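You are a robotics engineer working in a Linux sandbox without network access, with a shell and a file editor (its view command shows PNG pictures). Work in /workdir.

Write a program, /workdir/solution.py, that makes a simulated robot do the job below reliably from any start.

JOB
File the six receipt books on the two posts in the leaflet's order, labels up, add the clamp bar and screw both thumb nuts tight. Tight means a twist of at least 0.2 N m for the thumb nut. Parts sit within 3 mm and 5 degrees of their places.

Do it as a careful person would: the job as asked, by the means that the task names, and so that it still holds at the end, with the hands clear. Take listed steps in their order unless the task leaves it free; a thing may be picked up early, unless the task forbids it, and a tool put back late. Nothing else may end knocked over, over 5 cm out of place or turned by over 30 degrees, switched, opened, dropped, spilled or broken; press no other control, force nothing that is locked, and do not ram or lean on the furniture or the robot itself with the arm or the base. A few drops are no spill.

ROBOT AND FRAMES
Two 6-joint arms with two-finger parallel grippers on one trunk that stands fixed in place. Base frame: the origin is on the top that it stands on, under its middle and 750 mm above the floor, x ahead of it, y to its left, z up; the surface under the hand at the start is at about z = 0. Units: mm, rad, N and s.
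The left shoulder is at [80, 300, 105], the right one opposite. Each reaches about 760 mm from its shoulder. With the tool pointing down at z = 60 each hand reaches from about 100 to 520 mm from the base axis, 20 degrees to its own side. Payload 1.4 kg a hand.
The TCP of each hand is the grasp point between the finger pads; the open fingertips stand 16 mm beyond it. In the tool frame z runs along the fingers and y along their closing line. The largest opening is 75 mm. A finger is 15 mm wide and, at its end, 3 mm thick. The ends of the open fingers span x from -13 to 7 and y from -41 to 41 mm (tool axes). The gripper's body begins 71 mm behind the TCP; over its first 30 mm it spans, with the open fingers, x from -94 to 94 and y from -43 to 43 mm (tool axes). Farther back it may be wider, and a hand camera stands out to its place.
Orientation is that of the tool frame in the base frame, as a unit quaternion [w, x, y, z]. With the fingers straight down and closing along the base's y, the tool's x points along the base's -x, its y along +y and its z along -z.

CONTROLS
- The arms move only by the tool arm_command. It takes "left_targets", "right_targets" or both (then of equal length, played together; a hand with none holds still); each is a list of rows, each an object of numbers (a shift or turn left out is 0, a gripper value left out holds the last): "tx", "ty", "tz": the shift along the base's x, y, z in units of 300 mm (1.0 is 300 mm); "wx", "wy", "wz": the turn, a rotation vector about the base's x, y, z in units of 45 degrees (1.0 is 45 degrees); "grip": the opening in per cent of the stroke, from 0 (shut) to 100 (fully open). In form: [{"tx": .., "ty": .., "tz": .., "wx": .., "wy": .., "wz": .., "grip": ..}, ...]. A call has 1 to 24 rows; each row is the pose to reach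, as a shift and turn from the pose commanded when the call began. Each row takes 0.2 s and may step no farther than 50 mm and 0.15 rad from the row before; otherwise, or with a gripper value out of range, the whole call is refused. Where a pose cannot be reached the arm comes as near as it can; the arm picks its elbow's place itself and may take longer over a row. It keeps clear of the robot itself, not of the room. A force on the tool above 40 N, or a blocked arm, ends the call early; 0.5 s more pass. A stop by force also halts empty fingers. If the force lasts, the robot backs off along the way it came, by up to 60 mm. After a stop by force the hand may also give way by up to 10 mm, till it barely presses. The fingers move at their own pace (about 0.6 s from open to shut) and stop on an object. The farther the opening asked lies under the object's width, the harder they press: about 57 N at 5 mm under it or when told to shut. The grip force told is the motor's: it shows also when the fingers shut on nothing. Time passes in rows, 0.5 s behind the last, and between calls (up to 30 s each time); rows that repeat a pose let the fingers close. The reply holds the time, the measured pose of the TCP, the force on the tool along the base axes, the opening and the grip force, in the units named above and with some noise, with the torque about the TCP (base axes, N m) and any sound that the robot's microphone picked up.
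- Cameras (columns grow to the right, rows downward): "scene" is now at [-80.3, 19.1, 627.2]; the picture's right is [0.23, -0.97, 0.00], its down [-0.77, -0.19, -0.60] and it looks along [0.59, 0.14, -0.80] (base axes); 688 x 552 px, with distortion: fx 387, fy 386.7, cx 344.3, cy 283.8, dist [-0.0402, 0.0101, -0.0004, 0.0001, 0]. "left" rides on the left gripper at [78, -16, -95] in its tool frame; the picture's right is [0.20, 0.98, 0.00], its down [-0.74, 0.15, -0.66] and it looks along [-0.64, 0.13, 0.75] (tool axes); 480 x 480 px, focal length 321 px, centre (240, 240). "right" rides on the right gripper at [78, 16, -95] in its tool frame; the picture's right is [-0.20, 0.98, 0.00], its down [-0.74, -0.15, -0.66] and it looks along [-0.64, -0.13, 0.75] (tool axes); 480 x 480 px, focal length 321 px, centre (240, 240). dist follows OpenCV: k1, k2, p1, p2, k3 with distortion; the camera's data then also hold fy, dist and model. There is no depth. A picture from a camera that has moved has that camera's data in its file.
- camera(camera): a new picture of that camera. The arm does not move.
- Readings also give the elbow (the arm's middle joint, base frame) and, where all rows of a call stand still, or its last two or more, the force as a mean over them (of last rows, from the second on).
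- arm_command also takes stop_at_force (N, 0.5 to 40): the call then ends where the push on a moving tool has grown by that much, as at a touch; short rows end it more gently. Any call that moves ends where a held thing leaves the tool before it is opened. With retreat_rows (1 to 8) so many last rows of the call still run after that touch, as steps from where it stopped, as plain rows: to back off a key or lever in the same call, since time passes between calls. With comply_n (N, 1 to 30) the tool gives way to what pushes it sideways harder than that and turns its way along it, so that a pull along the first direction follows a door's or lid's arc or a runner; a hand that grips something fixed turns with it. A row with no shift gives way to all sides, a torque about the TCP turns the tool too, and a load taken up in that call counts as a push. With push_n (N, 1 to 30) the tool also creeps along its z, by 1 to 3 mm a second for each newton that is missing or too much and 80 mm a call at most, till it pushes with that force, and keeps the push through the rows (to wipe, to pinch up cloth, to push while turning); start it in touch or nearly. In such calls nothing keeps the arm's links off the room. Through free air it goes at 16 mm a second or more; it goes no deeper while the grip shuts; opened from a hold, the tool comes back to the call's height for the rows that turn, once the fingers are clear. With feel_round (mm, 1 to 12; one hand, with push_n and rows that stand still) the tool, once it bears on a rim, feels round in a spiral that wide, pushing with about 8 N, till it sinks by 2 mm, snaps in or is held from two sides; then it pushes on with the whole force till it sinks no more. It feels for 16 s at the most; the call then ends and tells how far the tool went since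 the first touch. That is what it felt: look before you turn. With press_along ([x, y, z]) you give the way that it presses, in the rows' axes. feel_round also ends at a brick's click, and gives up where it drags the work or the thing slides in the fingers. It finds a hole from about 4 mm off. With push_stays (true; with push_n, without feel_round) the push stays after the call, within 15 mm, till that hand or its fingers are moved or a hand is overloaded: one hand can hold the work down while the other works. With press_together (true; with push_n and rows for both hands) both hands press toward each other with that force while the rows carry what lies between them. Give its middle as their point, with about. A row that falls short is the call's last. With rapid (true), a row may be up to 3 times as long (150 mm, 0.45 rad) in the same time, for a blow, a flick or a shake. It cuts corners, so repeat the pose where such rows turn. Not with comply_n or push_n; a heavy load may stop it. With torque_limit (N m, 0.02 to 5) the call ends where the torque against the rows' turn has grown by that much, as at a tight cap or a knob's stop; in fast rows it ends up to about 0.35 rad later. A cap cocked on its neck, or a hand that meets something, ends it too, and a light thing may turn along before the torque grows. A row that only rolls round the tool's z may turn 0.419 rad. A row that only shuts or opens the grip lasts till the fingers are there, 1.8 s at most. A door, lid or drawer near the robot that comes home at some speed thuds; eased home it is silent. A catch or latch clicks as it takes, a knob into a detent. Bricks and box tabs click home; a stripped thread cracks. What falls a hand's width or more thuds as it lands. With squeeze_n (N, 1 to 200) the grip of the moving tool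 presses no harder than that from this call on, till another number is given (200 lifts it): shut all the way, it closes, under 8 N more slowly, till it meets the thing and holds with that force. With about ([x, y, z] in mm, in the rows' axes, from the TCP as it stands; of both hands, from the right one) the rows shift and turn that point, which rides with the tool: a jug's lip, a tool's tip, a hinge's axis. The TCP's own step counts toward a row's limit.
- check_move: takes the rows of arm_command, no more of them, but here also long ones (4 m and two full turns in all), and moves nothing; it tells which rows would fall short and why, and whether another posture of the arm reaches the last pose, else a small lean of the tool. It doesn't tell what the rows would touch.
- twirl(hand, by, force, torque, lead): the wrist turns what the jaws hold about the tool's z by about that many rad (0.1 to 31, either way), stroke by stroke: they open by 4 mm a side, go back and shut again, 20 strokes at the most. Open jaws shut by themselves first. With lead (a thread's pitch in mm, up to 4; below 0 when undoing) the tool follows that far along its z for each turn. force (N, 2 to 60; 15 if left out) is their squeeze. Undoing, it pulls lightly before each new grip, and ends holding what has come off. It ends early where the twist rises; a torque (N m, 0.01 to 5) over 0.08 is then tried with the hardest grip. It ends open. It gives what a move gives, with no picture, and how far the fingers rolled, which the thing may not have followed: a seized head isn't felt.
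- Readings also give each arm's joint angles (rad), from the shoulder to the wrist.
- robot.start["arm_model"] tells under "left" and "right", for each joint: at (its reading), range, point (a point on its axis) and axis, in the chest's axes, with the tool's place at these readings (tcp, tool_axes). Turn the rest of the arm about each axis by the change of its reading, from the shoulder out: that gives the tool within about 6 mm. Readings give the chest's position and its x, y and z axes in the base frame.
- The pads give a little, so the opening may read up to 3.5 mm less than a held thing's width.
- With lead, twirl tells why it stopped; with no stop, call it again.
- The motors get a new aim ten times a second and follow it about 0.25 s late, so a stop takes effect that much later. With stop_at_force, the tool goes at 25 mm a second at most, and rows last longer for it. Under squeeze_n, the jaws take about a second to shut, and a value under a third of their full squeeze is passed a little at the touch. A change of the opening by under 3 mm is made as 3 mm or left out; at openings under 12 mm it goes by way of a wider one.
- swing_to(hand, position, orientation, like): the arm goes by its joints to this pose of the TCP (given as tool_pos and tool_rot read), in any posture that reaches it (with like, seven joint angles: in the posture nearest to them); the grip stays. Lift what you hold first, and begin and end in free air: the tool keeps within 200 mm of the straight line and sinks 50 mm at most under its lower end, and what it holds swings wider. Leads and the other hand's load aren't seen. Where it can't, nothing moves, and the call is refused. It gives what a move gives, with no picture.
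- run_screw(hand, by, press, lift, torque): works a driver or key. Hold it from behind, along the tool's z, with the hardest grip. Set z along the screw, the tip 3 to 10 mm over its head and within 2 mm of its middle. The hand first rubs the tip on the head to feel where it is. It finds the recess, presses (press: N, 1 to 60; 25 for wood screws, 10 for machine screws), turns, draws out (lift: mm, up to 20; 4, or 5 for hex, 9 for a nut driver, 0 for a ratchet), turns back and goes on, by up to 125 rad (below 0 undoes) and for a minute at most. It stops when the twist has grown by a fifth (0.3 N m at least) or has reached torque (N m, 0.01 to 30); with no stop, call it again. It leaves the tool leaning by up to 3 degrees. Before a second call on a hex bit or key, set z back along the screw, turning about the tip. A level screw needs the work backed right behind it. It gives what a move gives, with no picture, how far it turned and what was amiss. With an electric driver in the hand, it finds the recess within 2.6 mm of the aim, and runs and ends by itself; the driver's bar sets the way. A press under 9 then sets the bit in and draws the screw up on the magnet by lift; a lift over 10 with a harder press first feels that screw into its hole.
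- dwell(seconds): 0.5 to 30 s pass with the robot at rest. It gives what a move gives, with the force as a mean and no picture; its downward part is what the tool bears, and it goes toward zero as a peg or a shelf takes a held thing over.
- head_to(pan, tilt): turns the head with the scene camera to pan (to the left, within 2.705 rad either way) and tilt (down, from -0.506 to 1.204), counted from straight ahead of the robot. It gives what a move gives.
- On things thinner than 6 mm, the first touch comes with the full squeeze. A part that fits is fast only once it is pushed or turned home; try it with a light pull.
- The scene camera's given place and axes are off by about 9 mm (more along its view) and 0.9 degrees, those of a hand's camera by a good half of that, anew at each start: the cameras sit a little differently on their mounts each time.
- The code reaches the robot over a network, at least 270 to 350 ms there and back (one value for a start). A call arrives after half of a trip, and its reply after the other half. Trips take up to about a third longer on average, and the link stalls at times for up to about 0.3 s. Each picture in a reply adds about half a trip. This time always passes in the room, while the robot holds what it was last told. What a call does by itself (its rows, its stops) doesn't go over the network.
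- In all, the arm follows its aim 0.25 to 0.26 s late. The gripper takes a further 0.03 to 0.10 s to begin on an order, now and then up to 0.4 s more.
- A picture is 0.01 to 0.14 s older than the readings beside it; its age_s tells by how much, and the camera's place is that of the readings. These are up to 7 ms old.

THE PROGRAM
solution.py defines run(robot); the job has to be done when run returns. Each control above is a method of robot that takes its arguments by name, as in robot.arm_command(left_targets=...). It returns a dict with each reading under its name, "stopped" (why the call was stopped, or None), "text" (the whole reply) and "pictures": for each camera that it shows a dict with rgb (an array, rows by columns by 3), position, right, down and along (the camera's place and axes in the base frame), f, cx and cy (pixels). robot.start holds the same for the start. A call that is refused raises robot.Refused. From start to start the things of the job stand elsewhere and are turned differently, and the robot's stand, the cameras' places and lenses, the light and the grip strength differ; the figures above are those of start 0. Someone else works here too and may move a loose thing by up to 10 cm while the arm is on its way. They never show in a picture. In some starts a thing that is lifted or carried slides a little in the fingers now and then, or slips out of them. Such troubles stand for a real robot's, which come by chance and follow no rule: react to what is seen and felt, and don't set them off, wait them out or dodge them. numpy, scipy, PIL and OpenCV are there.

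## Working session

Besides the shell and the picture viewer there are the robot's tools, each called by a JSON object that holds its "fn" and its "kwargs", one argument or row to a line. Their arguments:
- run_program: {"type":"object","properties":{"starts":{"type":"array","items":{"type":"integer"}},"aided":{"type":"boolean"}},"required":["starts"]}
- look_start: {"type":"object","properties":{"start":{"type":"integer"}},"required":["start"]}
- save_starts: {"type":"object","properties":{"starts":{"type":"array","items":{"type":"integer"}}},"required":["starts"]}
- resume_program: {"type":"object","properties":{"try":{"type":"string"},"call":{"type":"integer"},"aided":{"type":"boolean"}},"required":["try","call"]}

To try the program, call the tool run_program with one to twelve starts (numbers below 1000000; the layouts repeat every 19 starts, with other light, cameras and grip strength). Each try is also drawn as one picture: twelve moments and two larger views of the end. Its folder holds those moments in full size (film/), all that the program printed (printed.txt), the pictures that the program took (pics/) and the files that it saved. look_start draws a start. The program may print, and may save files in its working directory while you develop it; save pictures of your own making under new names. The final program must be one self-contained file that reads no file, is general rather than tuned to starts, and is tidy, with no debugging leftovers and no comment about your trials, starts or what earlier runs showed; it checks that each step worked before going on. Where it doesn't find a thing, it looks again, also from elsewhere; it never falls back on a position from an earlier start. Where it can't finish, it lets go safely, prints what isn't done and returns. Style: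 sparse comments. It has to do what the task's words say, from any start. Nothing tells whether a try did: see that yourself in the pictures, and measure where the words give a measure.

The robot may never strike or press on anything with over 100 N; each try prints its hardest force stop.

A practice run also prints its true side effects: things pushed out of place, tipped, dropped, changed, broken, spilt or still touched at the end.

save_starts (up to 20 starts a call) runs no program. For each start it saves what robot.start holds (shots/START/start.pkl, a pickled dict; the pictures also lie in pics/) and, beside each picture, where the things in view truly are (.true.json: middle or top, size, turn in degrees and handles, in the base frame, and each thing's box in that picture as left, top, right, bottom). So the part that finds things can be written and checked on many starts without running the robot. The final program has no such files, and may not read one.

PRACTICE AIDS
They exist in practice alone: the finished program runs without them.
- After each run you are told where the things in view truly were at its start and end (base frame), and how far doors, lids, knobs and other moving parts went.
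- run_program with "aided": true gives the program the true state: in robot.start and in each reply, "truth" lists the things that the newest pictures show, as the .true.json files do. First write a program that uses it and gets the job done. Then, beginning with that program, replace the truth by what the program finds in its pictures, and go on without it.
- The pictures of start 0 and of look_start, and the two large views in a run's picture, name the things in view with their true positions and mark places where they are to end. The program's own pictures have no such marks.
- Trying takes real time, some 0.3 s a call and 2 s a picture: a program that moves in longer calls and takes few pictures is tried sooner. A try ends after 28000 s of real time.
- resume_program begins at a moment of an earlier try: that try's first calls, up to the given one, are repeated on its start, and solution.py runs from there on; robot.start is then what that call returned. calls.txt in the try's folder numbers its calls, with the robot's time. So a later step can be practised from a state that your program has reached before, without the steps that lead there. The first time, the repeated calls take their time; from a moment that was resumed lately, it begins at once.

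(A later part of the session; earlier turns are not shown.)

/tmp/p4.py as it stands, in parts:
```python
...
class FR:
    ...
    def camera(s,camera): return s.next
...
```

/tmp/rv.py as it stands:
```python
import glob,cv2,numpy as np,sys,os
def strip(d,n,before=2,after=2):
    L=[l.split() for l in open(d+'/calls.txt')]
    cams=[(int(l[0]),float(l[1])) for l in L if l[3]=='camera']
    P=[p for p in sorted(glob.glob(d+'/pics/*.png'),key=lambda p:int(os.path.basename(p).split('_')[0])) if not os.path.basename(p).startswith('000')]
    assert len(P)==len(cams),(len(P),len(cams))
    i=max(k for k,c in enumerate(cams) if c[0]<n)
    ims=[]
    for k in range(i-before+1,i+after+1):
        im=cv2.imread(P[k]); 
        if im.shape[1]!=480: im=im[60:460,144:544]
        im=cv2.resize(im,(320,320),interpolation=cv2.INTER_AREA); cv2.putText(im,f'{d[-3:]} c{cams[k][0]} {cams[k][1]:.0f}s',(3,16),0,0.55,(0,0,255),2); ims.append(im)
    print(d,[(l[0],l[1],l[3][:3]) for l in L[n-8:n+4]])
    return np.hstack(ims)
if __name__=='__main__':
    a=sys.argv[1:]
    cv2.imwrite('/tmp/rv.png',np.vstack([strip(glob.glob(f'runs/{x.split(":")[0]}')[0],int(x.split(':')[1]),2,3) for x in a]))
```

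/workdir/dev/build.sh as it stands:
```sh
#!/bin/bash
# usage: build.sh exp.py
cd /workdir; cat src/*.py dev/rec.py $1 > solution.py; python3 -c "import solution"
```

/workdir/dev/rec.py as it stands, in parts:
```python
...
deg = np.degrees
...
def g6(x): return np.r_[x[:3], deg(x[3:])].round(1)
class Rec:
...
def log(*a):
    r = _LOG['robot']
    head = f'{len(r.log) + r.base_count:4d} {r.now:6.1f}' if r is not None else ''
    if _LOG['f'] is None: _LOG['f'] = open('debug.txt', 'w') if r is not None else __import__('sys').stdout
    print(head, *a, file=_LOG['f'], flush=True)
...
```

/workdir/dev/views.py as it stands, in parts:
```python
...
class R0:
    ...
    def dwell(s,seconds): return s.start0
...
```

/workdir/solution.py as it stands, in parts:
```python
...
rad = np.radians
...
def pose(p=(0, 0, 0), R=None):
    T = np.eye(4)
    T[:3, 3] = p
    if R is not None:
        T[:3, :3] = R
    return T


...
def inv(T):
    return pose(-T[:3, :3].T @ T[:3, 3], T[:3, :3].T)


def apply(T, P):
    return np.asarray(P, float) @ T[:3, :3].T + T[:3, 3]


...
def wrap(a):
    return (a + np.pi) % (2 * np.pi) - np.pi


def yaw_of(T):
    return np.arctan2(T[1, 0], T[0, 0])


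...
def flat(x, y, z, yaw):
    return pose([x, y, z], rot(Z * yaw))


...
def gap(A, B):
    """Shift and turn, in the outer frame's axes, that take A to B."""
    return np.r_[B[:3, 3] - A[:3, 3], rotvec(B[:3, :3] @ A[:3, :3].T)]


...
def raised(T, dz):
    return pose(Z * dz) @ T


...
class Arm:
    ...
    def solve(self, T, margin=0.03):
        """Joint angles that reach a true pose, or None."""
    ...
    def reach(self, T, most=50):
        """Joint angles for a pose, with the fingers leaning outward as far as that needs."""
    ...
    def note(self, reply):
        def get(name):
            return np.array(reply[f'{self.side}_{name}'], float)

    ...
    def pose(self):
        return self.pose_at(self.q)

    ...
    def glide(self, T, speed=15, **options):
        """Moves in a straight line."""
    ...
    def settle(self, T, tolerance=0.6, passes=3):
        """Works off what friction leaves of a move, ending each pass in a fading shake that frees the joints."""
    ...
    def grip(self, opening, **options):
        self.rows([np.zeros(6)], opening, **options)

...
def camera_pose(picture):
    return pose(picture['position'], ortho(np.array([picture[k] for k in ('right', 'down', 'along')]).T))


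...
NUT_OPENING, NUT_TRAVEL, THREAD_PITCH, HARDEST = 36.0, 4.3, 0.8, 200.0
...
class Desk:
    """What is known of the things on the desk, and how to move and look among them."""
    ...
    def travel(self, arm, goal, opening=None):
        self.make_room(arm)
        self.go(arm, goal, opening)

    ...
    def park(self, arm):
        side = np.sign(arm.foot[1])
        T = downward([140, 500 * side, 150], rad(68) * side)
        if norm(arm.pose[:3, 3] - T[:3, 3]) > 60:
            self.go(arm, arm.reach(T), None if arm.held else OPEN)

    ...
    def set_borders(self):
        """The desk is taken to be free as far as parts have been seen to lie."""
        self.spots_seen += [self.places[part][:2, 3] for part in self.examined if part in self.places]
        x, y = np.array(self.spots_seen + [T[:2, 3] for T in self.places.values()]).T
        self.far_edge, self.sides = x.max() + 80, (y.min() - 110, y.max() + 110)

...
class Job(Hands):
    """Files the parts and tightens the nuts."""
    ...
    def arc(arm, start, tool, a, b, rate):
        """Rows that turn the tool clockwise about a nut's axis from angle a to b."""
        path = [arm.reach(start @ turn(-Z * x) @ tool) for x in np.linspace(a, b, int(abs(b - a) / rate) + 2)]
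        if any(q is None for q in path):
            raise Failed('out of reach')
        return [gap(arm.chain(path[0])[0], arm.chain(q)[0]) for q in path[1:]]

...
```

```bash
cd /workdir; python3 /tmp/rv.py 034_start343:75 034_start348:130 034_start349:407 034_start349:608 034_start350:122; cp /tmp/rv.png /tmp/rv1.png; python3 /tmp/rv.py 034_start352:81 034_start354:215 034_start356:173 034_start357:221; cp /tmp/rv.png /tmp/rv2.png; python3 /tmp/rv.py 034_start357:233 034_start357:344 034_start358:60 034_start358:205 034_start358:342; cp /tmp/rv.png /tmp/rv3.png
```

```text
runs/034_start343 [('68', '166.6', 'arm'), ('69', '169.5', 'arm'), ('70', '169.8', 'cam'), ('71', '174.8', 'arm'), ('72', '175.1', 'cam'), ('73', '176.8', 'arm'), ('74', '177.2', 'cam'), ('75', '178.8', 'dwe'), ('76', '181.6', 'arm'), ('77', '183.0', 'dwe'), ('78', '188.7', 'arm'), ('79', '189.0', 'cam')]
runs/034_start348 [('123', '289.2', 'arm'), ('124', '289.6', 'cam'), ('125', '291.4', 'arm'), ('126', '293.1', 'arm'), ('127', '296.4', 'arm'), ('128', '299.7', 'arm'), ('129', '302.4', 'arm'), ('130', '303.7', 'dwe'), ('131', '305.1', 'dwe'), ('132', '308.4', 'arm'), ('133', '310.9', 'arm'), ('134', '311.2', 'cam')]
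runs/034_start349 [('400', '1012.6', 'arm'), ('401', '1013.9', 'arm'), ('402', '1018.0', 'arm'), ('403', '1021.8', 'arm'), ('404', '1025.2', 'arm'), ('405', '1028.4', 'arm'), ('406', '1029.7', 'arm'), ('407', '1031.0', 'dwe'), ('408', '1032.3', 'dwe'), ('409', '1033.5', 'arm'), ('410', '1034.8', 'arm'), ('411', '1040.5', 'arm')]
runs/034_start349 [('601', '1600.4', 'arm'), ('602', '1605.8', 'arm'), ('603', '1608.5', 'arm'), ('604', '1611.9', 'arm'), ('605', '1615.0', 'arm'), ('606', '1616.3', 'arm'), ('607', '1617.9', 'arm'), ('608', '1619.2', 'dwe'), ('609', '1620.5', 'dwe'), ('610', '1621.7', 'arm'), ('611', '1622.9', 'arm'), ('612', '1628.7', 'arm')]
runs/034_start350 [('115', '242.0', 'arm'), ('116', '242.4', 'cam'), ('117', '248.5', 'arm'), ('118', '250.9', 'arm'), ('119', '256.7', 'arm'), ('120', '258.1', 'arm'), ('121', '258.5', 'cam'), ('122', '260.1', 'dwe'), ('123', '261.4', 'dwe'), ('124', '263.5', 'arm'), ('125', '269.1', 'arm'), ('126', '269.5', 'cam')]
runs/034_start352 [('74', '161.5', 'cam'), ('75', '162.8', 'arm'), ('76', '164.0', 'arm'), ('77', '167.3', 'arm'), ('78', '170.6', 'arm'), ('79', '172.2', 'arm'), ('80', '175.3', 'arm'), ('81', '176.6', 'dwe'), ('82', '177.8', 'arm'), ('83', '180.7', 'arm'), ('84', '182.0', 'dwe'), ('85', '187.8', 'arm')]
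runs/034_start354 [('208', '483.2', 'cam'), ('209', '485.0', 'arm'), ('210', '486.7', 'arm'), ('211', '490.0', 'arm'), ('212', '493.3', 'arm'), ('213', '495.4', 'arm'), ('214', '497.9', 'arm'), ('215', '499.2', 'dwe'), ('216', '500.5', 'arm'), ('217', '503.4', 'arm'), ('218', '504.9', 'dwe'), ('219', '510.7', 'arm')]
runs/034_start356 [('166', '366.4', 'cam'), ('167', '367.6', 'arm'), ('168', '369.0', 'arm'), ('169', '372.2', 'arm'), ('170', '375.4', 'arm'), ('171', '377.1', 'arm'), ('172', '379.7', 'arm'), ('173', '381.0', 'dwe'), ('174', '382.2', 'arm'), ('175', '385.1', 'arm'), ('176', '386.3', 'dwe'), ('177', '392.0', 'arm')]
runs/034_start357 [('214', '470.5', 'arm'), ('215', '472.2', 'arm'), ('216', '475.5', 'arm'), ('217', '478.8', 'arm'), ('218', '480.7', 'arm'), ('219', '482.3', 'arm'), ('220', '482.6', 'cam'), ('221', '484.7', 'dwe'), ('222', '485.9', 'arm'), ('223', '488.8', 'arm'), ('224', '490.1', 'dwe'), ('225', '492.6', 'arm')]
runs/034_start357 [('226', '492.9', 'cam'), ('227', '495.6', 'arm'), ('228', '495.9', 'cam'), ('229', '499.7', 'arm'), ('230', '500.1', 'cam'), ('231', '505.3', 'arm'), ('232', '505.7', 'cam'), ('233', '507.4', 'dwe'), ('234', '509.4', 'arm'), ('235', '510.7', 'dwe'), ('236', '513.3', 'arm'), ('237', '513.7', 'cam')]
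runs/034_start357 [('337', '758.7', 'arm'), ('338', '759.0', 'cam'), ('339', '760.6', 'arm'), ('340', '764.8', 'arm'), ('341', '766.0', 'arm'), ('342', '767.3', 'arm'), ('343', '767.6', 'cam'), ('344', '769.2', 'dwe'), ('345', '770.5', 'dwe'), ('346', '775.8', 'arm'), ('347', '776.1', 'cam'), ('348', '780.6', 'arm')]
runs/034_start358 [('53', '103.9', 'arm'), ('54', '107.2', 'arm'), ('55', '110.5', 'arm'), ('56', '112.1', 'arm'), ('57', '113.8', 'arm'), ('58', '114.2', 'cam'), ('59', '117.5', 'arm'), ('60', '118.8', 'dwe'), ('61', '120.2', 'dwe'), ('62', '121.5', 'arm'), ('63', '122.5', 'arm'), ('64', '125.8', 'arm')]
runs/034_start358 [('198', '421.1', 'cam'), ('199', '427.6', 'arm'), ('200', '430.6', 'arm'), ('201', '433.9', 'arm'), ('202', '434.3', 'cam'), ('203', '435.8', 'arm'), ('204', '436.2', 'cam'), ('205', '437.8', 'dwe'), ('206', '439.1', 'dwe'), ('207', '442.0', 'arm'), ('208', '445.3', 'arm'), ('209', '445.7', 'cam')]
runs/034_start358 [('335', '780.2', 'arm'), ('336', '785.7', 'arm'), ('337', '791.2', 'arm'), ('338', '792.8', 'arm'), ('339', '793.2', 'cam'), ('340', '794.7', 'arm'), ('341', '795.0', 'cam'), ('342', '796.6', 'dwe'), ('343', '797.9', 'dwe'), ('344', '803.8', 'arm'), ('345', '807.4', 'arm'), ('346', '807.7', 'cam')]
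```

View /tmp/rv1.png

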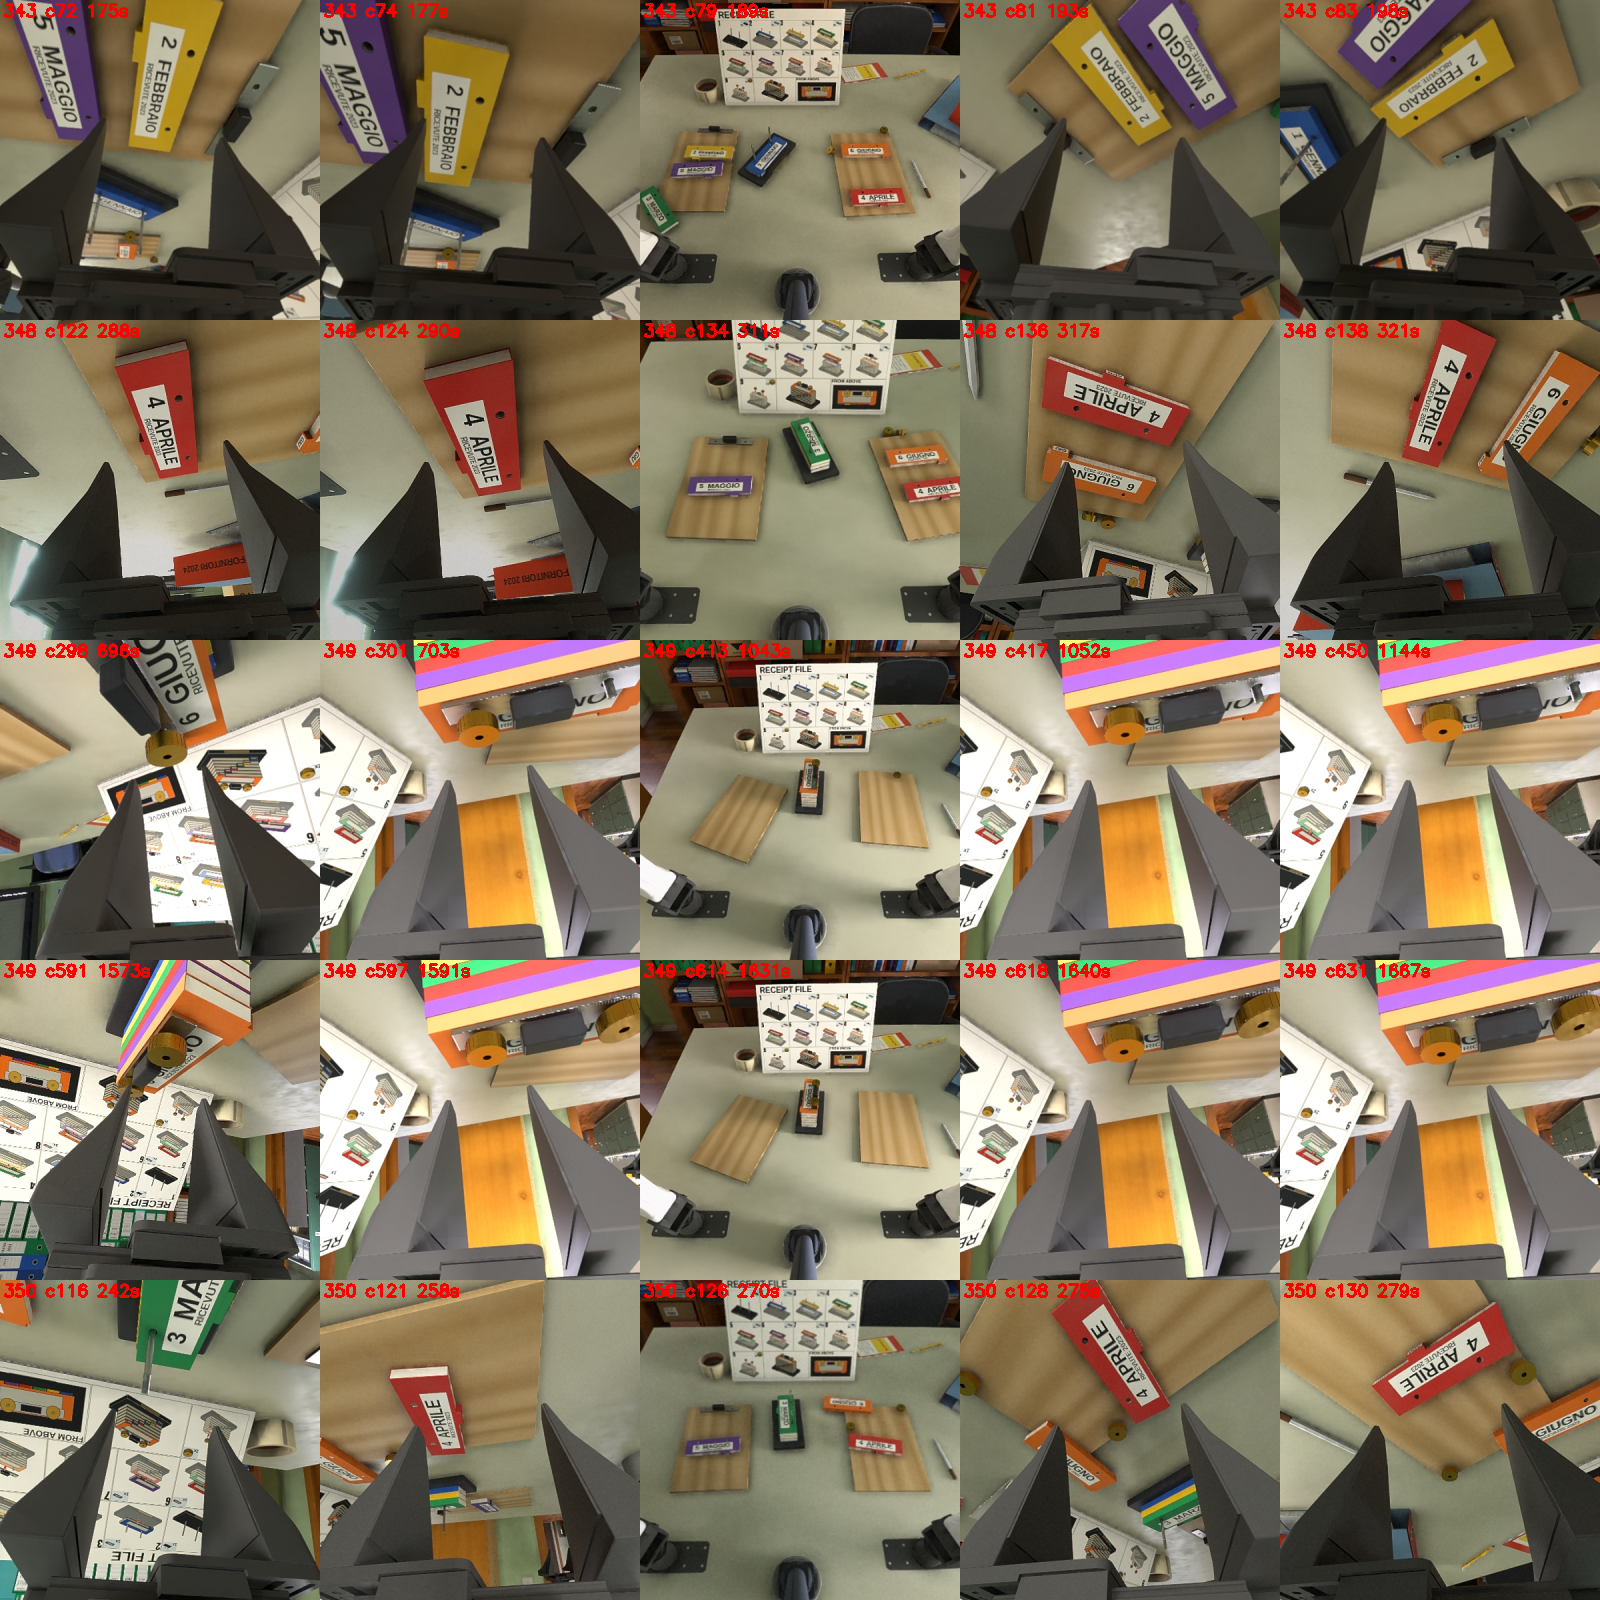

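View /tmp/rv2.png

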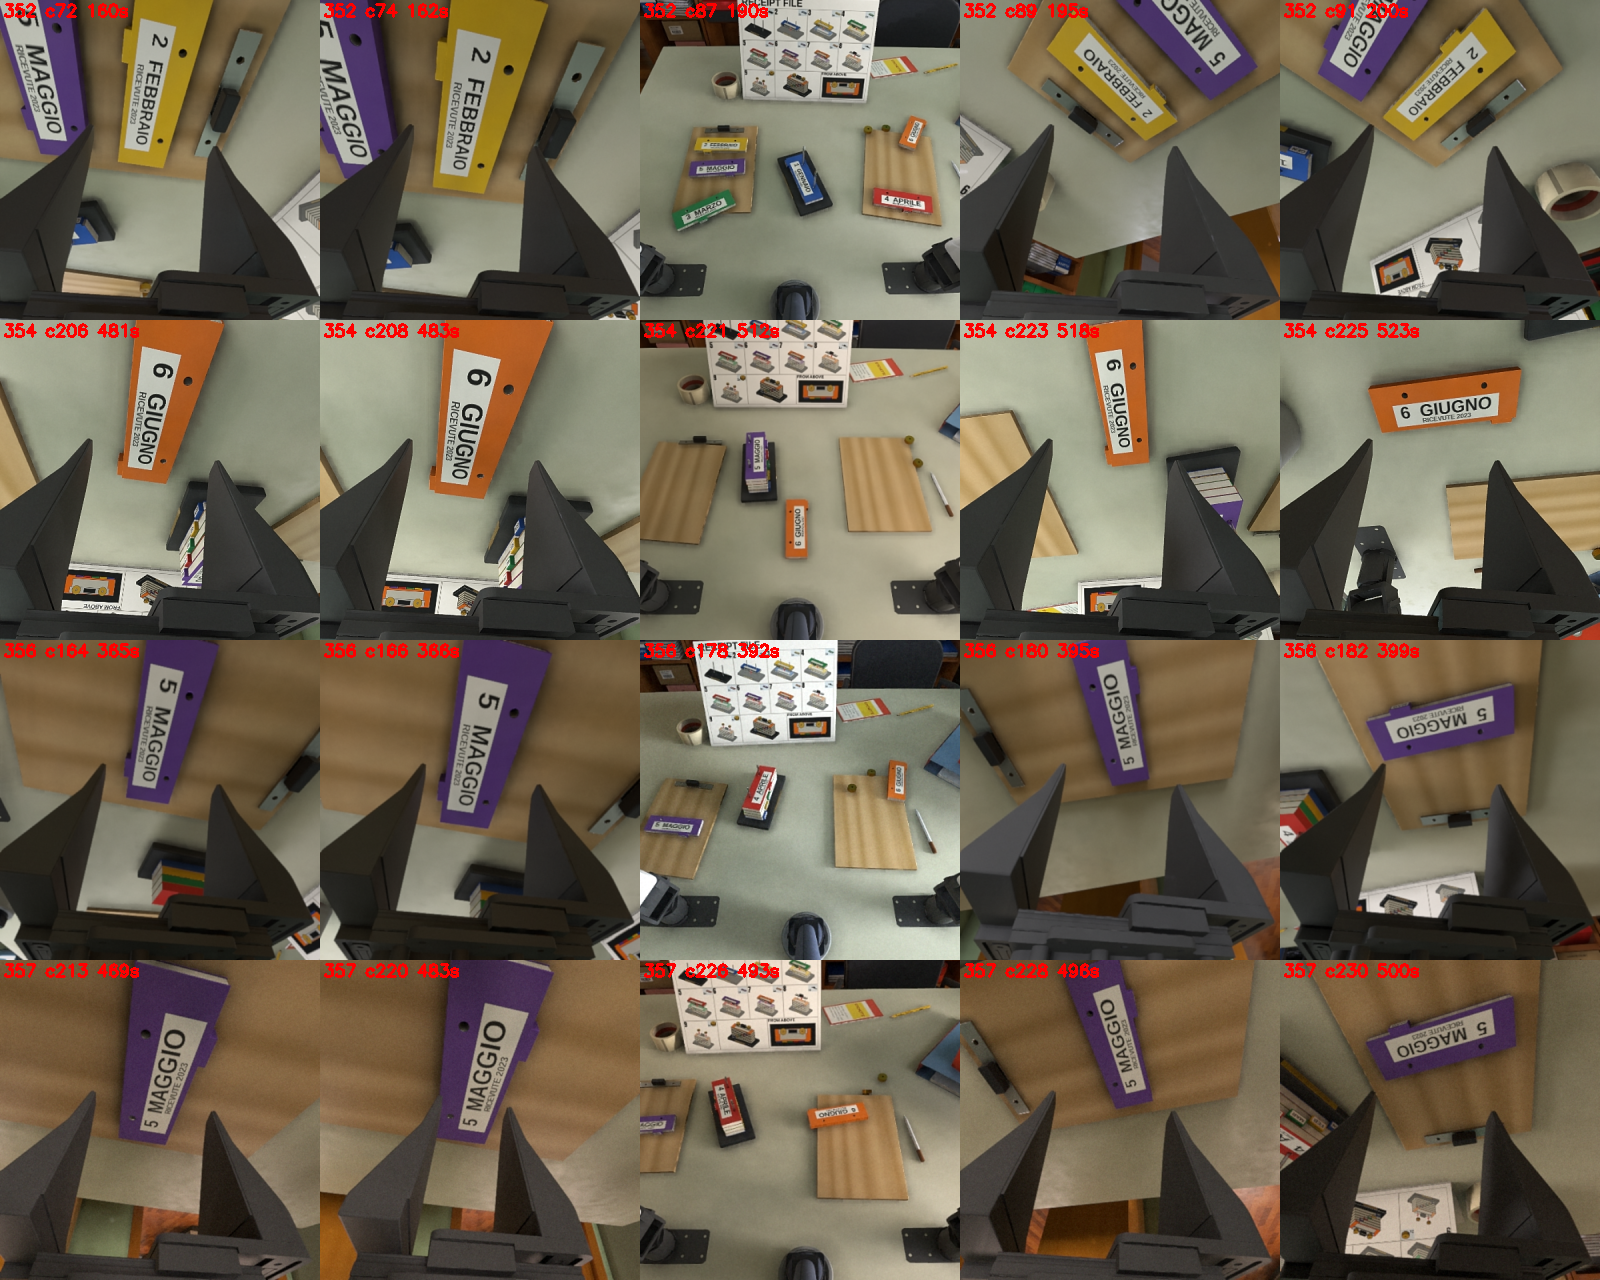

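View /tmp/rv3.png

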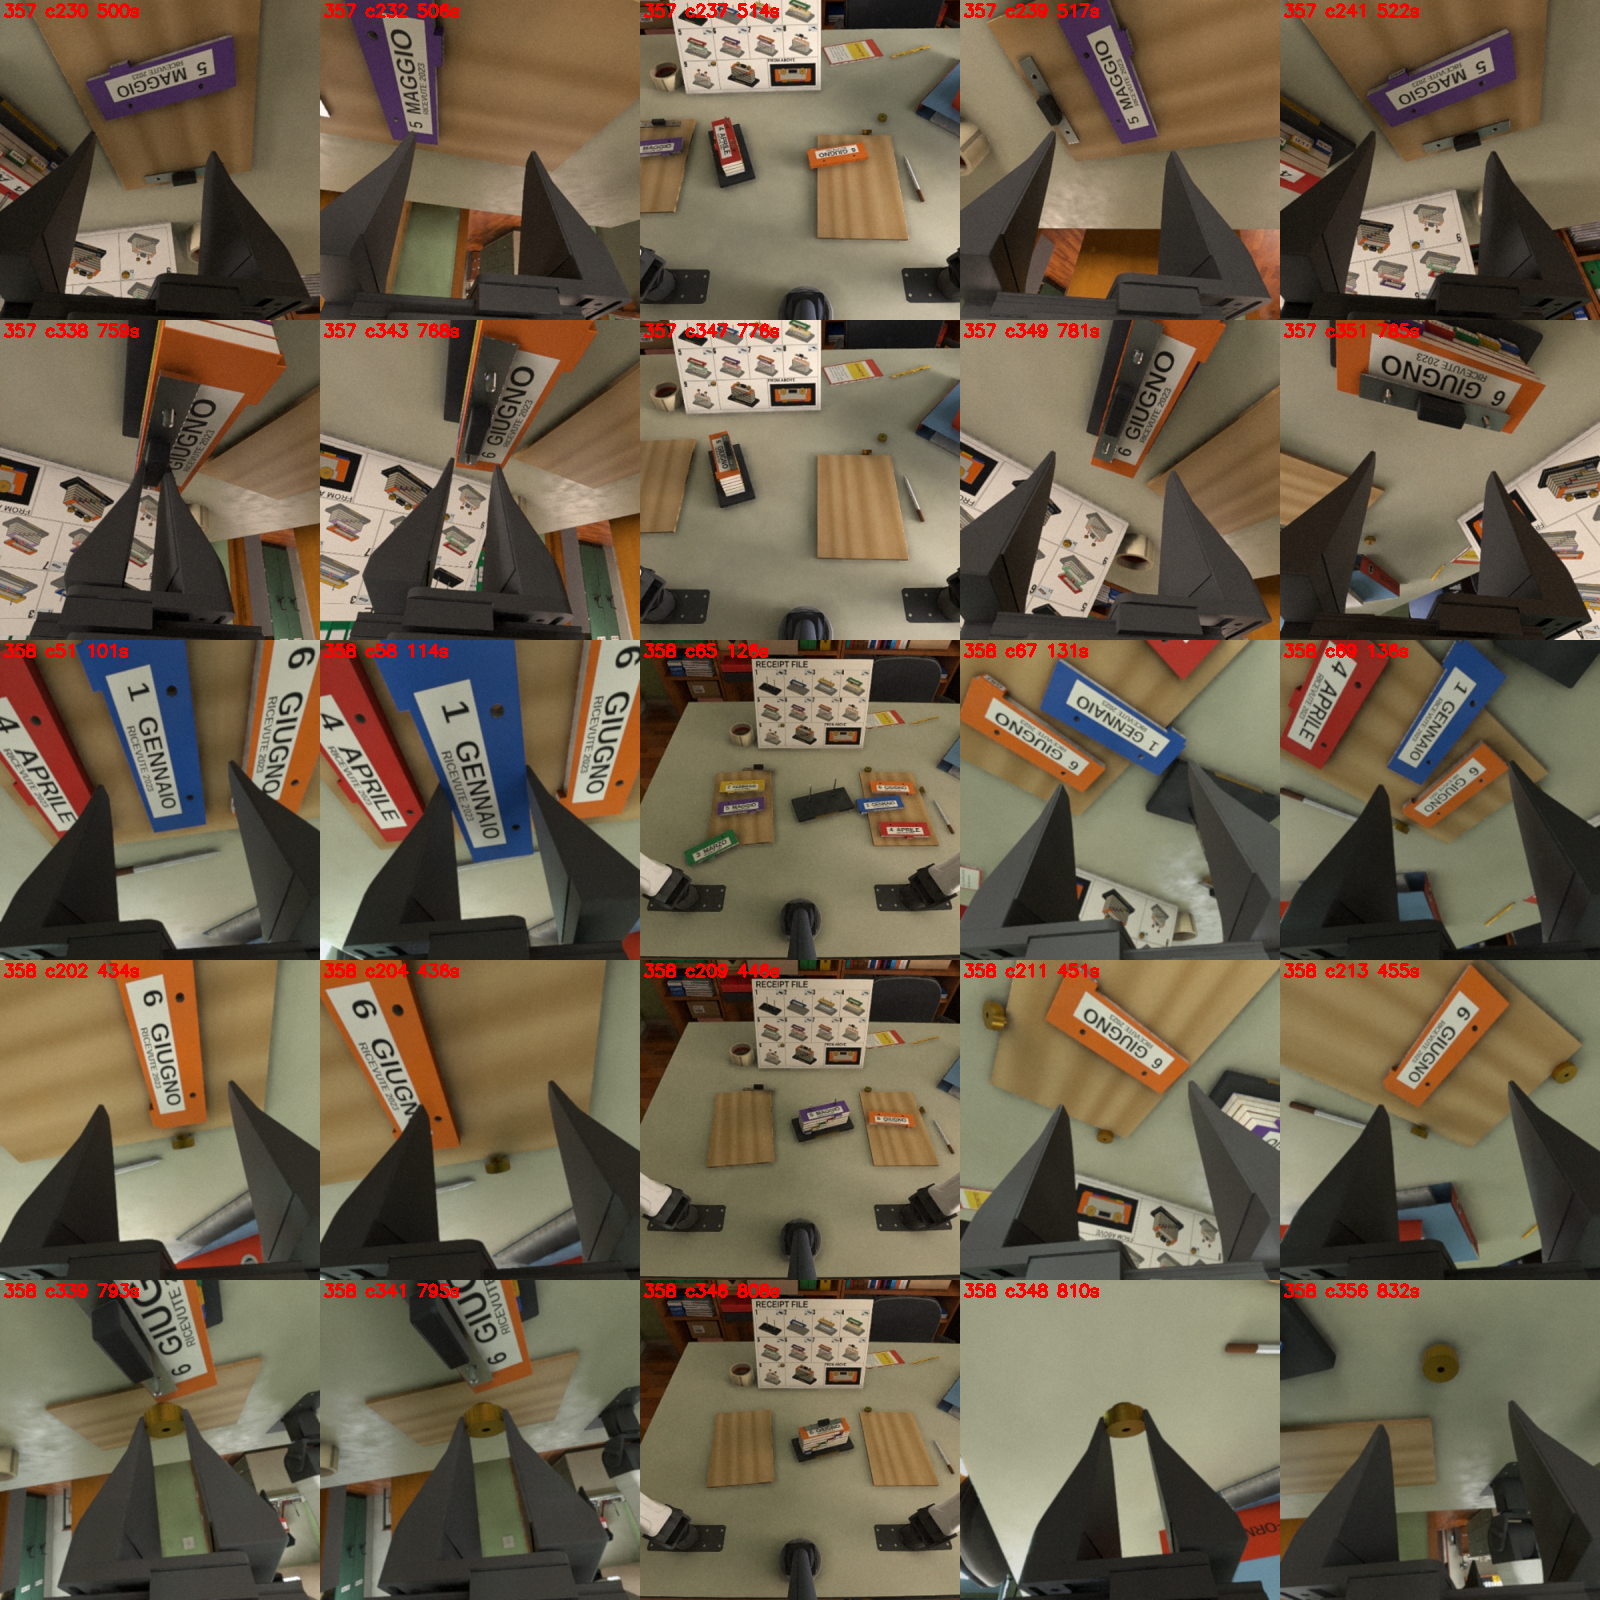

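```bash
cd /workdir; cp solution.py dev/final_v1.py; sed -n '612,653p' runs/034_start349/calls.txt | tr '\n' ';'; echo; ls runs/034_start349/pics | grep json | sort -n | tail -6; for f in $(ls runs/034_start349/pics | grep json | sort -n | tail -4); do echo $f; cat runs/034_start349/pics/$f; echo; done
```

```text
612 1628.7 s arm_command;613 1630.5 s arm_command;614 1630.9 s camera;615 1637.2 s arm_command;616 1638.3 s arm_command;617 1639.3 s arm_command;618 1639.6 s camera;619 1641.3 s arm_command;620 1644.7 s arm_command;621 1647.9 s arm_command;622 1651.1 s arm_command;623 1652.3 s arm_command;624 1654.5 s arm_command;625 1656.9 s arm_command;626 1660.4 s arm_command;627 1661.6 s arm_command;628 1662.9 s arm_command;629 1665.1 s arm_command;630 1666.4 s arm_command;631 1666.7 s camera;632 1673.5 s arm_command;633 1675.3 s arm_command;634 1681.2 s arm_command;635 1683.8 s arm_command;636 1684.8 s arm_command;637 1685.2 s camera;638 1687.2 s arm_command;639 1690.6 s arm_command;640 1691.8 s arm_command;641 1695.5 s arm_command;642 1697.8 s arm_command;643 1701.2 s arm_command;644 1704.4 s arm_command;645 1705.7 s arm_command;646 1707.2 s arm_command;647 1709.0 s arm_command;648 1710.3 s arm_command;649 1710.6 s camera;650 1712.4 s dwell;651 1718.3 s arm_command;652 1720.9 s arm_command;653 1722.2 s dwell;
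658_right.json
675_scene.json
679_right.json
692_right.json
698_left.json
710_left.json
679_right.json
{"position": [452.5, -165.0, 183.0], "right": [-0.9545, 0.2571, 0.1514], "down": [0.2106, 0.2212, 0.9522], "along": [0.2112, 0.9407, -0.2654], "f": 321.2, "cx": 240.0, "cy": 240.0, "age_s": 0.038}
692_right.json
{"position": [451.1, -165.8, 182.8], "right": [-0.9539, 0.2585, 0.1523], "down": [0.2129, 0.2255, 0.9507], "along": [0.2114, 0.9393, -0.2701], "f": 321.2, "cx": 240.0, "cy": 240.0, "age_s": 0.032}
698_left.json
{"position": [270.8, -76.7, 183.8], "right": [-0.3331, 0.9259, -0.1783], "down": [0.1677, 0.2443, 0.9551], "along": [0.9278, 0.2882, -0.2366], "f": 321.2, "cx": 240.0, "cy": 240.0, "age_s": 0.048}
710_left.json
{"position": [272.4, -77.2, 188.3], "right": [-0.3387, 0.9254, -0.1698], "down": [0.1742, 0.239, 0.9552], "along": [0.9247, 0.2939, -0.2422], "f": 321.2, "cx": 240.0, "cy": 240.0, "age_s": 0.037}
```

{"fn": "save_starts", "kwargs": {
  "starts": [349]
}}

```text
shots/349: start.pkl, pics/000_scene.true.json, pics/000_right.true.json, pics/000_left.true.json
```

```bash
cd /workdir; cat > /tmp/exp5.py <<'E'
import json
def nuts_seen(robot, arm):
    r = robot.camera(camera=arm.side)
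    return sorted((t['centre'], t['yaw']) for t in r.get('truth', []) if t['name'] == 'thumb nut')
def sweep(robot, arm, T, tag, most):
    axis = pose(apply(T, [0, 0, 16]))
    tool = inv(axis) @ T
    log(tag, 0, arm.reply[f'{arm.side}_ft_torque'], arm.opening, nuts_seen(robot, arm))
    zero = arm.reply[f'{arm.side}_ft_torque'][2]
    for k in range(most):
        rows = Job.arc(arm, axis, tool, rad(3 * k), rad(3 * k + 3), 0.03)
        arm.rows(rows + rows[-1:] * 3)
        log(tag, 3 * k + 3, round(deg(wrap(yaw_of(T) - yaw_of(arm.pose))), 1), arm.reply[f'{arm.side}_ft_torque'], nuts_seen(robot, arm))
        if abs(arm.reply[f'{arm.side}_ft_torque'][2] - zero) > 0.8: break
def run(robot):
    robot = Rec(robot)
    try:
        robot.start = pickle.load(open('/workdir/shots/349/start.pkl', 'rb'))
        desk = Desk(robot)
        desk.places[desk.base] = flat(438, -21, 0, rad(175)); desk.base.filed = list(desk.parts)
        desk.spots_seen += [(513, 130), (503, -332)]; desk.set_borders()
        reply = robot.dwell(seconds=0.5)
        for arm in desk.arms: arm.note(reply)
        for arm, name in zip(desk.arms, ('710_left', '692_right')):
            pic = json.load(open(f'/workdir/runs/034_start349/pics/{name}.json'))
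            sight = pose(-arm.camera_shifts[0]) @ camera_pose(pic) @ inv(arm.given_mount)
            log(arm.side, 'sight', sight[:3, 3], g6(gap(arm.pose, sight)))
            if arm.side == 'right':
                desk.travel(arm, arm.reach(raised(sight, 15)), 44)
            arm.settle(sight, 0.8)
            sweep(robot, arm, sight, 'free', 4)
            arm.settle(sight, 0.8)
            T = raised(sight, -33)
            arm.glide(raised(T, 14), grip=36); arm.settle(T, 1.0)
            arm.grip(0, squeeze_n=HARDEST)
            sweep(robot, arm, T, 'nut', 9)
            arm.grip(36); arm.glide(raised(arm.pose, 45)); desk.park(arm)
        log('END')
    except Exception:
        log(traceback.format_exc()); print(traceback.format_exc()[-300:])
E
dev/build.sh /tmp/exp5.py; python3 - <<'E'
import solution as S, pickle, json, numpy as np
class R: start=pickle.load(open('/workdir/shots/349/start.pkl','rb'))
d=S.Desk(R)
for arm,name in zip(d.arms,('710_left','692_right')):
    pic=json.load(open(f'/workdir/runs/034_start349/pics/{name}.json'))
    s=S.pose(-arm.camera_shifts[0])@S.camera_pose(pic)@S.inv(arm.given_mount)
    print(arm.side,s[:3,3],S.apply(s,[0,0,16]),s[:3,2],arm.solve(s) is not None,arm.solve(S.raised(s,-33)) is not None)
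E
```

```text
left [385.72 -40.62 155.94] [395.03 -39.63 142.96] [ 0.58  0.06 -0.81] True True
right [476.23 -50.14 147.02] [476.56 -41.2  133.76] [ 0.02  0.56 -0.83] True True
```

{"fn": "resume_program", "kwargs": {
  "try": "034_start349",
  "call": 649,
  "aided": true
}}

```text
start 349: the program ran to its end; ended at 1842 s after 81 calls; force stops 0; side effects: none; picture: runs/036_start349/film.png
truly, at the start (base frame, mm): post file base middle [438.0, -21.0, 51.0], turned 176.0 degrees; january receipt book middle [362.0, -282.0, 14.0], turned -94.0 degrees; february receipt book middle [411.0, 181.0, 14.0], turned -113.0 degrees; march receipt book middle [254.0, 242.0, 14.0], turned -110.0 degrees; april receipt book middle [277.0, -272.0, 14.0], turned -97.0 degrees; may receipt book middle [332.0, 211.0, 14.0], turned -108.0 degrees; june receipt book middle [444.0, -291.0, 14.0], turned -98.0 degrees; clamp bar middle [513.0, 130.0, 8.0], turned -109.0 degrees; thumb nut middle [511.0, -263.0, 16.0], turned -96.0 degrees; thumb nut middle [503.0, -332.0, 16.0], turned -96.0 degrees; right receipt board middle [379.0, -284.0, 4.0], turned -96.0 degrees; left receipt board middle [349.0, 205.0, 4.0], turned -111.0 degrees; ballpoint pen middle [321.0, -470.0, 4.0], turned -172.0 degrees; tape roll middle [705.0, 235.0, 24.0], turned 180.0 degrees; receipt file leaflet middle [740.0, -45.0, 133.0], turned -90.0 degrees
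truly, at the end (base frame, mm): post file base middle [438.0, -21.0, 51.0], turned 175.0 degrees; january receipt book middle [439.0, -19.0, 22.0], turned 175.0 degrees; february receipt book middle [438.0, -19.0, 33.0], turned 175.0 degrees; march receipt book middle [439.0, -19.0, 45.0], turned 175.0 degrees; april receipt book middle [438.0, -19.0, 57.0], turned 175.0 degrees; may receipt book middle [439.0, -19.0, 69.0], turned 175.0 degrees; june receipt book middle [437.0, -19.0, 81.0], turned 175.0 degrees; clamp bar middle [436.0, -35.0, 97.0], turned 175.0 degrees; thumb nut middle [477.0, -39.0, 99.0], turned 119.0 degrees; thumb nut middle [397.0, -32.0, 99.0], turned 29.0 degrees; ballpoint pen middle [321.0, -470.0, 4.0], turned -172.0 degrees; right receipt board middle [379.0, -284.0, 4.0], turned -96.0 degrees; left receipt board middle [349.0, 205.0, 4.0], turned -111.0 degrees; visitor chair middle [90.0, -416.0, -359.0], turned 90.0 degrees
truly, parts that move: file cover turns from 0 (shut) to 178 (open) degrees: -0 at the start, -0 to -0 on the way, -0 at the end
```

```bash
cd /workdir; cp dev/final_v1.py solution.py; cmp solution.py runs/034_start357/solution.py && cmp solution.py runs/033_start334/solution.py && echo "final restored"; cut -c1-200 runs/036_start349/debug.txt
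```

```text
final restored
   1 1712.1 left sight [385.72 -40.62 155.94] [ 0.2  0.7 -1.  -0.   0.1 -0.1]
   3 1715.4 free 0 [-0.01, 0.03, -0.03] 44.0 [([397.0, -32.0, 99.0], 49.0), ([477.0, -39.0, 99.0], 119.0)]
   5 1717.7 free 3 3.3 [0.04, 0.03, 0.03] [([397.0, -32.0, 99.0], 49.0), ([477.0, -39.0, 99.0], 119.0)]
   7 1720.0 free 6 6.4 [0.05, -0.01, 0.02] [([397.0, -32.0, 99.0], 49.0), ([477.0, -39.0, 99.0], 119.0)]
   9 1722.3 free 9 9.6 [0.02, -0.02, 0.05] [([397.0, -32.0, 99.0], 49.0), ([477.0, -39.0, 99.0], 119.0)]
  11 1724.6 free 12 12.4 [0.01, 0.02, 0.02] [([397.0, -32.0, 99.0], 49.0), ([477.0, -39.0, 99.0], 119.0)]
  17 1737.8 nut 0 [-0.14, -0.08, -0.01] 24.1 [([397.0, -32.0, 99.0], 49.0), ([477.0, -39.0, 99.0], 119.0)]
  19 1740.1 nut 3 0.7 [-0.02, -0.03, 0.23] [([397.0, -32.0, 99.0], 48.0), ([477.0, -39.0, 99.0], 119.0)]
  21 1742.4 nut 6 3.8 [-0.08, -0.03, 0.23] [([397.0, -32.0, 99.0], 45.0), ([477.0, -39.0, 99.0], 119.0)]
  23 1744.7 nut 9 6.6 [-0.06, -0.03, 0.25] [([397.0, -32.0, 99.0], 42.0), ([477.0, -39.0, 99.0], 119.0)]
  25 1747.0 nut 12 9.7 [-0.09, 0.0, 0.2] [([397.0, -32.0, 99.0], 39.0), ([477.0, -39.0, 99.0], 119.0)]
  27 1749.4 nut 15 12.8 [-0.11, 0.0, 0.27] [([397.0, -32.0, 99.0], 36.0), ([477.0, -39.0, 99.0], 119.0)]
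  29 1751.6 nut 18 15.4 [-0.11, 0.05, 0.25] [([397.0, -32.0, 99.0], 35.0), ([477.0, -39.0, 99.0], 119.0)]
  31 1754.0 nut 21 18.6 [-0.11, 0.03, 0.24] [([397.0, -32.0, 99.0], 32.0), ([477.0, -39.0, 99.0], 119.0)]
  33 1756.3 nut 24 21.5 [-0.06, 0.05, 0.26] [([397.0, -32.0, 99.0], 30.0), ([477.0, -39.0, 99.0], 119.0)]
  35 1758.6 nut 27 24.8 [0.01, 0.03, 0.27] [([397.0, -32.0, 99.0], 29.0), ([477.0, -39.0, 99.0], 119.0)]
  39 1770.4 right sight [476.23 -50.14 147.02] [334.  438.2  -4.8   9.6 -49.  146.6]
  44 1784.0 free 0 [-0.03, -0.03, -0.01] 43.7 [([397.0, -32.0, 99.0], 29.0), ([477.0, -39.0, 99.0], 119.0)]
  46 1786.3 free 3 2.7 [-0.01, 0.02, 0.07] [([397.0, -32.0, 99.0], 29.0), ([477.0, -39.0, 99.0], 119.0)]
  48 1788.6 free 6 6.3 [0.03, 0.03, 0.06] [([397.0, -32.0, 99.0], 29.0), ([477.0, -39.0, 99.0], 119.0)]
  50 1791.0 free 9 9.3 [-0.01, -0.03, 0.05] [([397.0, -32.0, 99.0], 29.0), ([477.0, -39.0, 99.0], 119.0)]
  52 1793.3 free 12 12.3 [0.01, 0.04, 0.01] [([397.0, -32.0, 99.0], 29.0), ([477.0, -39.0, 99.0], 119.0)]
  59 1809.7 nut 0 [0.01, -0.03, 0.31] 23.3 [([397.0, -32.0, 99.0], 29.0), ([477.0, -39.0, 99.0], 119.0)]
  61 1812.0 nut 3 0.5 [0.07, 0.19, 0.42] [([397.0, -32.0, 99.0], 29.0), ([477.0, -39.0, 99.0], 119.0)]
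  63 1814.5 nut 6 4.9 [-0.03, 0.06, 0.06] [([397.0, -32.0, 99.0], 29.0), ([477.0, -39.0, 99.0], 119.0)]
  65 1816.9 nut 9 7.8 [-0.02, 0.0, 0.04] [([397.0, -32.0, 99.0], 29.0), ([477.0, -39.0, 99.0], 119.0)]
  67 1819.2 nut 12 11.1 [-0.02, 0.07, 0.04] [([397.0, -32.0, 99.0], 29.0), ([477.0, -39.0, 99.0], 119.0)]
  69 1821.5 nut 15 14.0 [0.01, 0.0, 0.05] [([397.0, -32.0, 99.0], 29.0), ([477.0, -39.0, 99.0], 119.0)]
  71 1823.9 nut 18 16.8 [-0.01, 0.02, 0.04] [([397.0, -32.0, 99.0], 29.0), ([477.0, -39.0, 99.0], 119.0)]
  73 1826.1 nut 21 19.8 [0.04, 0.02, 0.05] [([397.0, -32.0, 99.0], 29.0), ([477.0, -39.0, 99.0], 119.0)]
  75 1828.4 nut 24 23.0 [0.02, 0.05, 0.04] [([397.0, -32.0, 99.0], 29.0), ([477.0, -39.0, 99.0], 119.0)]
  77 1830.7 nut 27 25.7 [0.01, 0.02, 0.04] [([397.0, -32.0, 99.0], 29.0), ([477.0, -39.0, 99.0], 119.0)]
  81 1841.7 END
```

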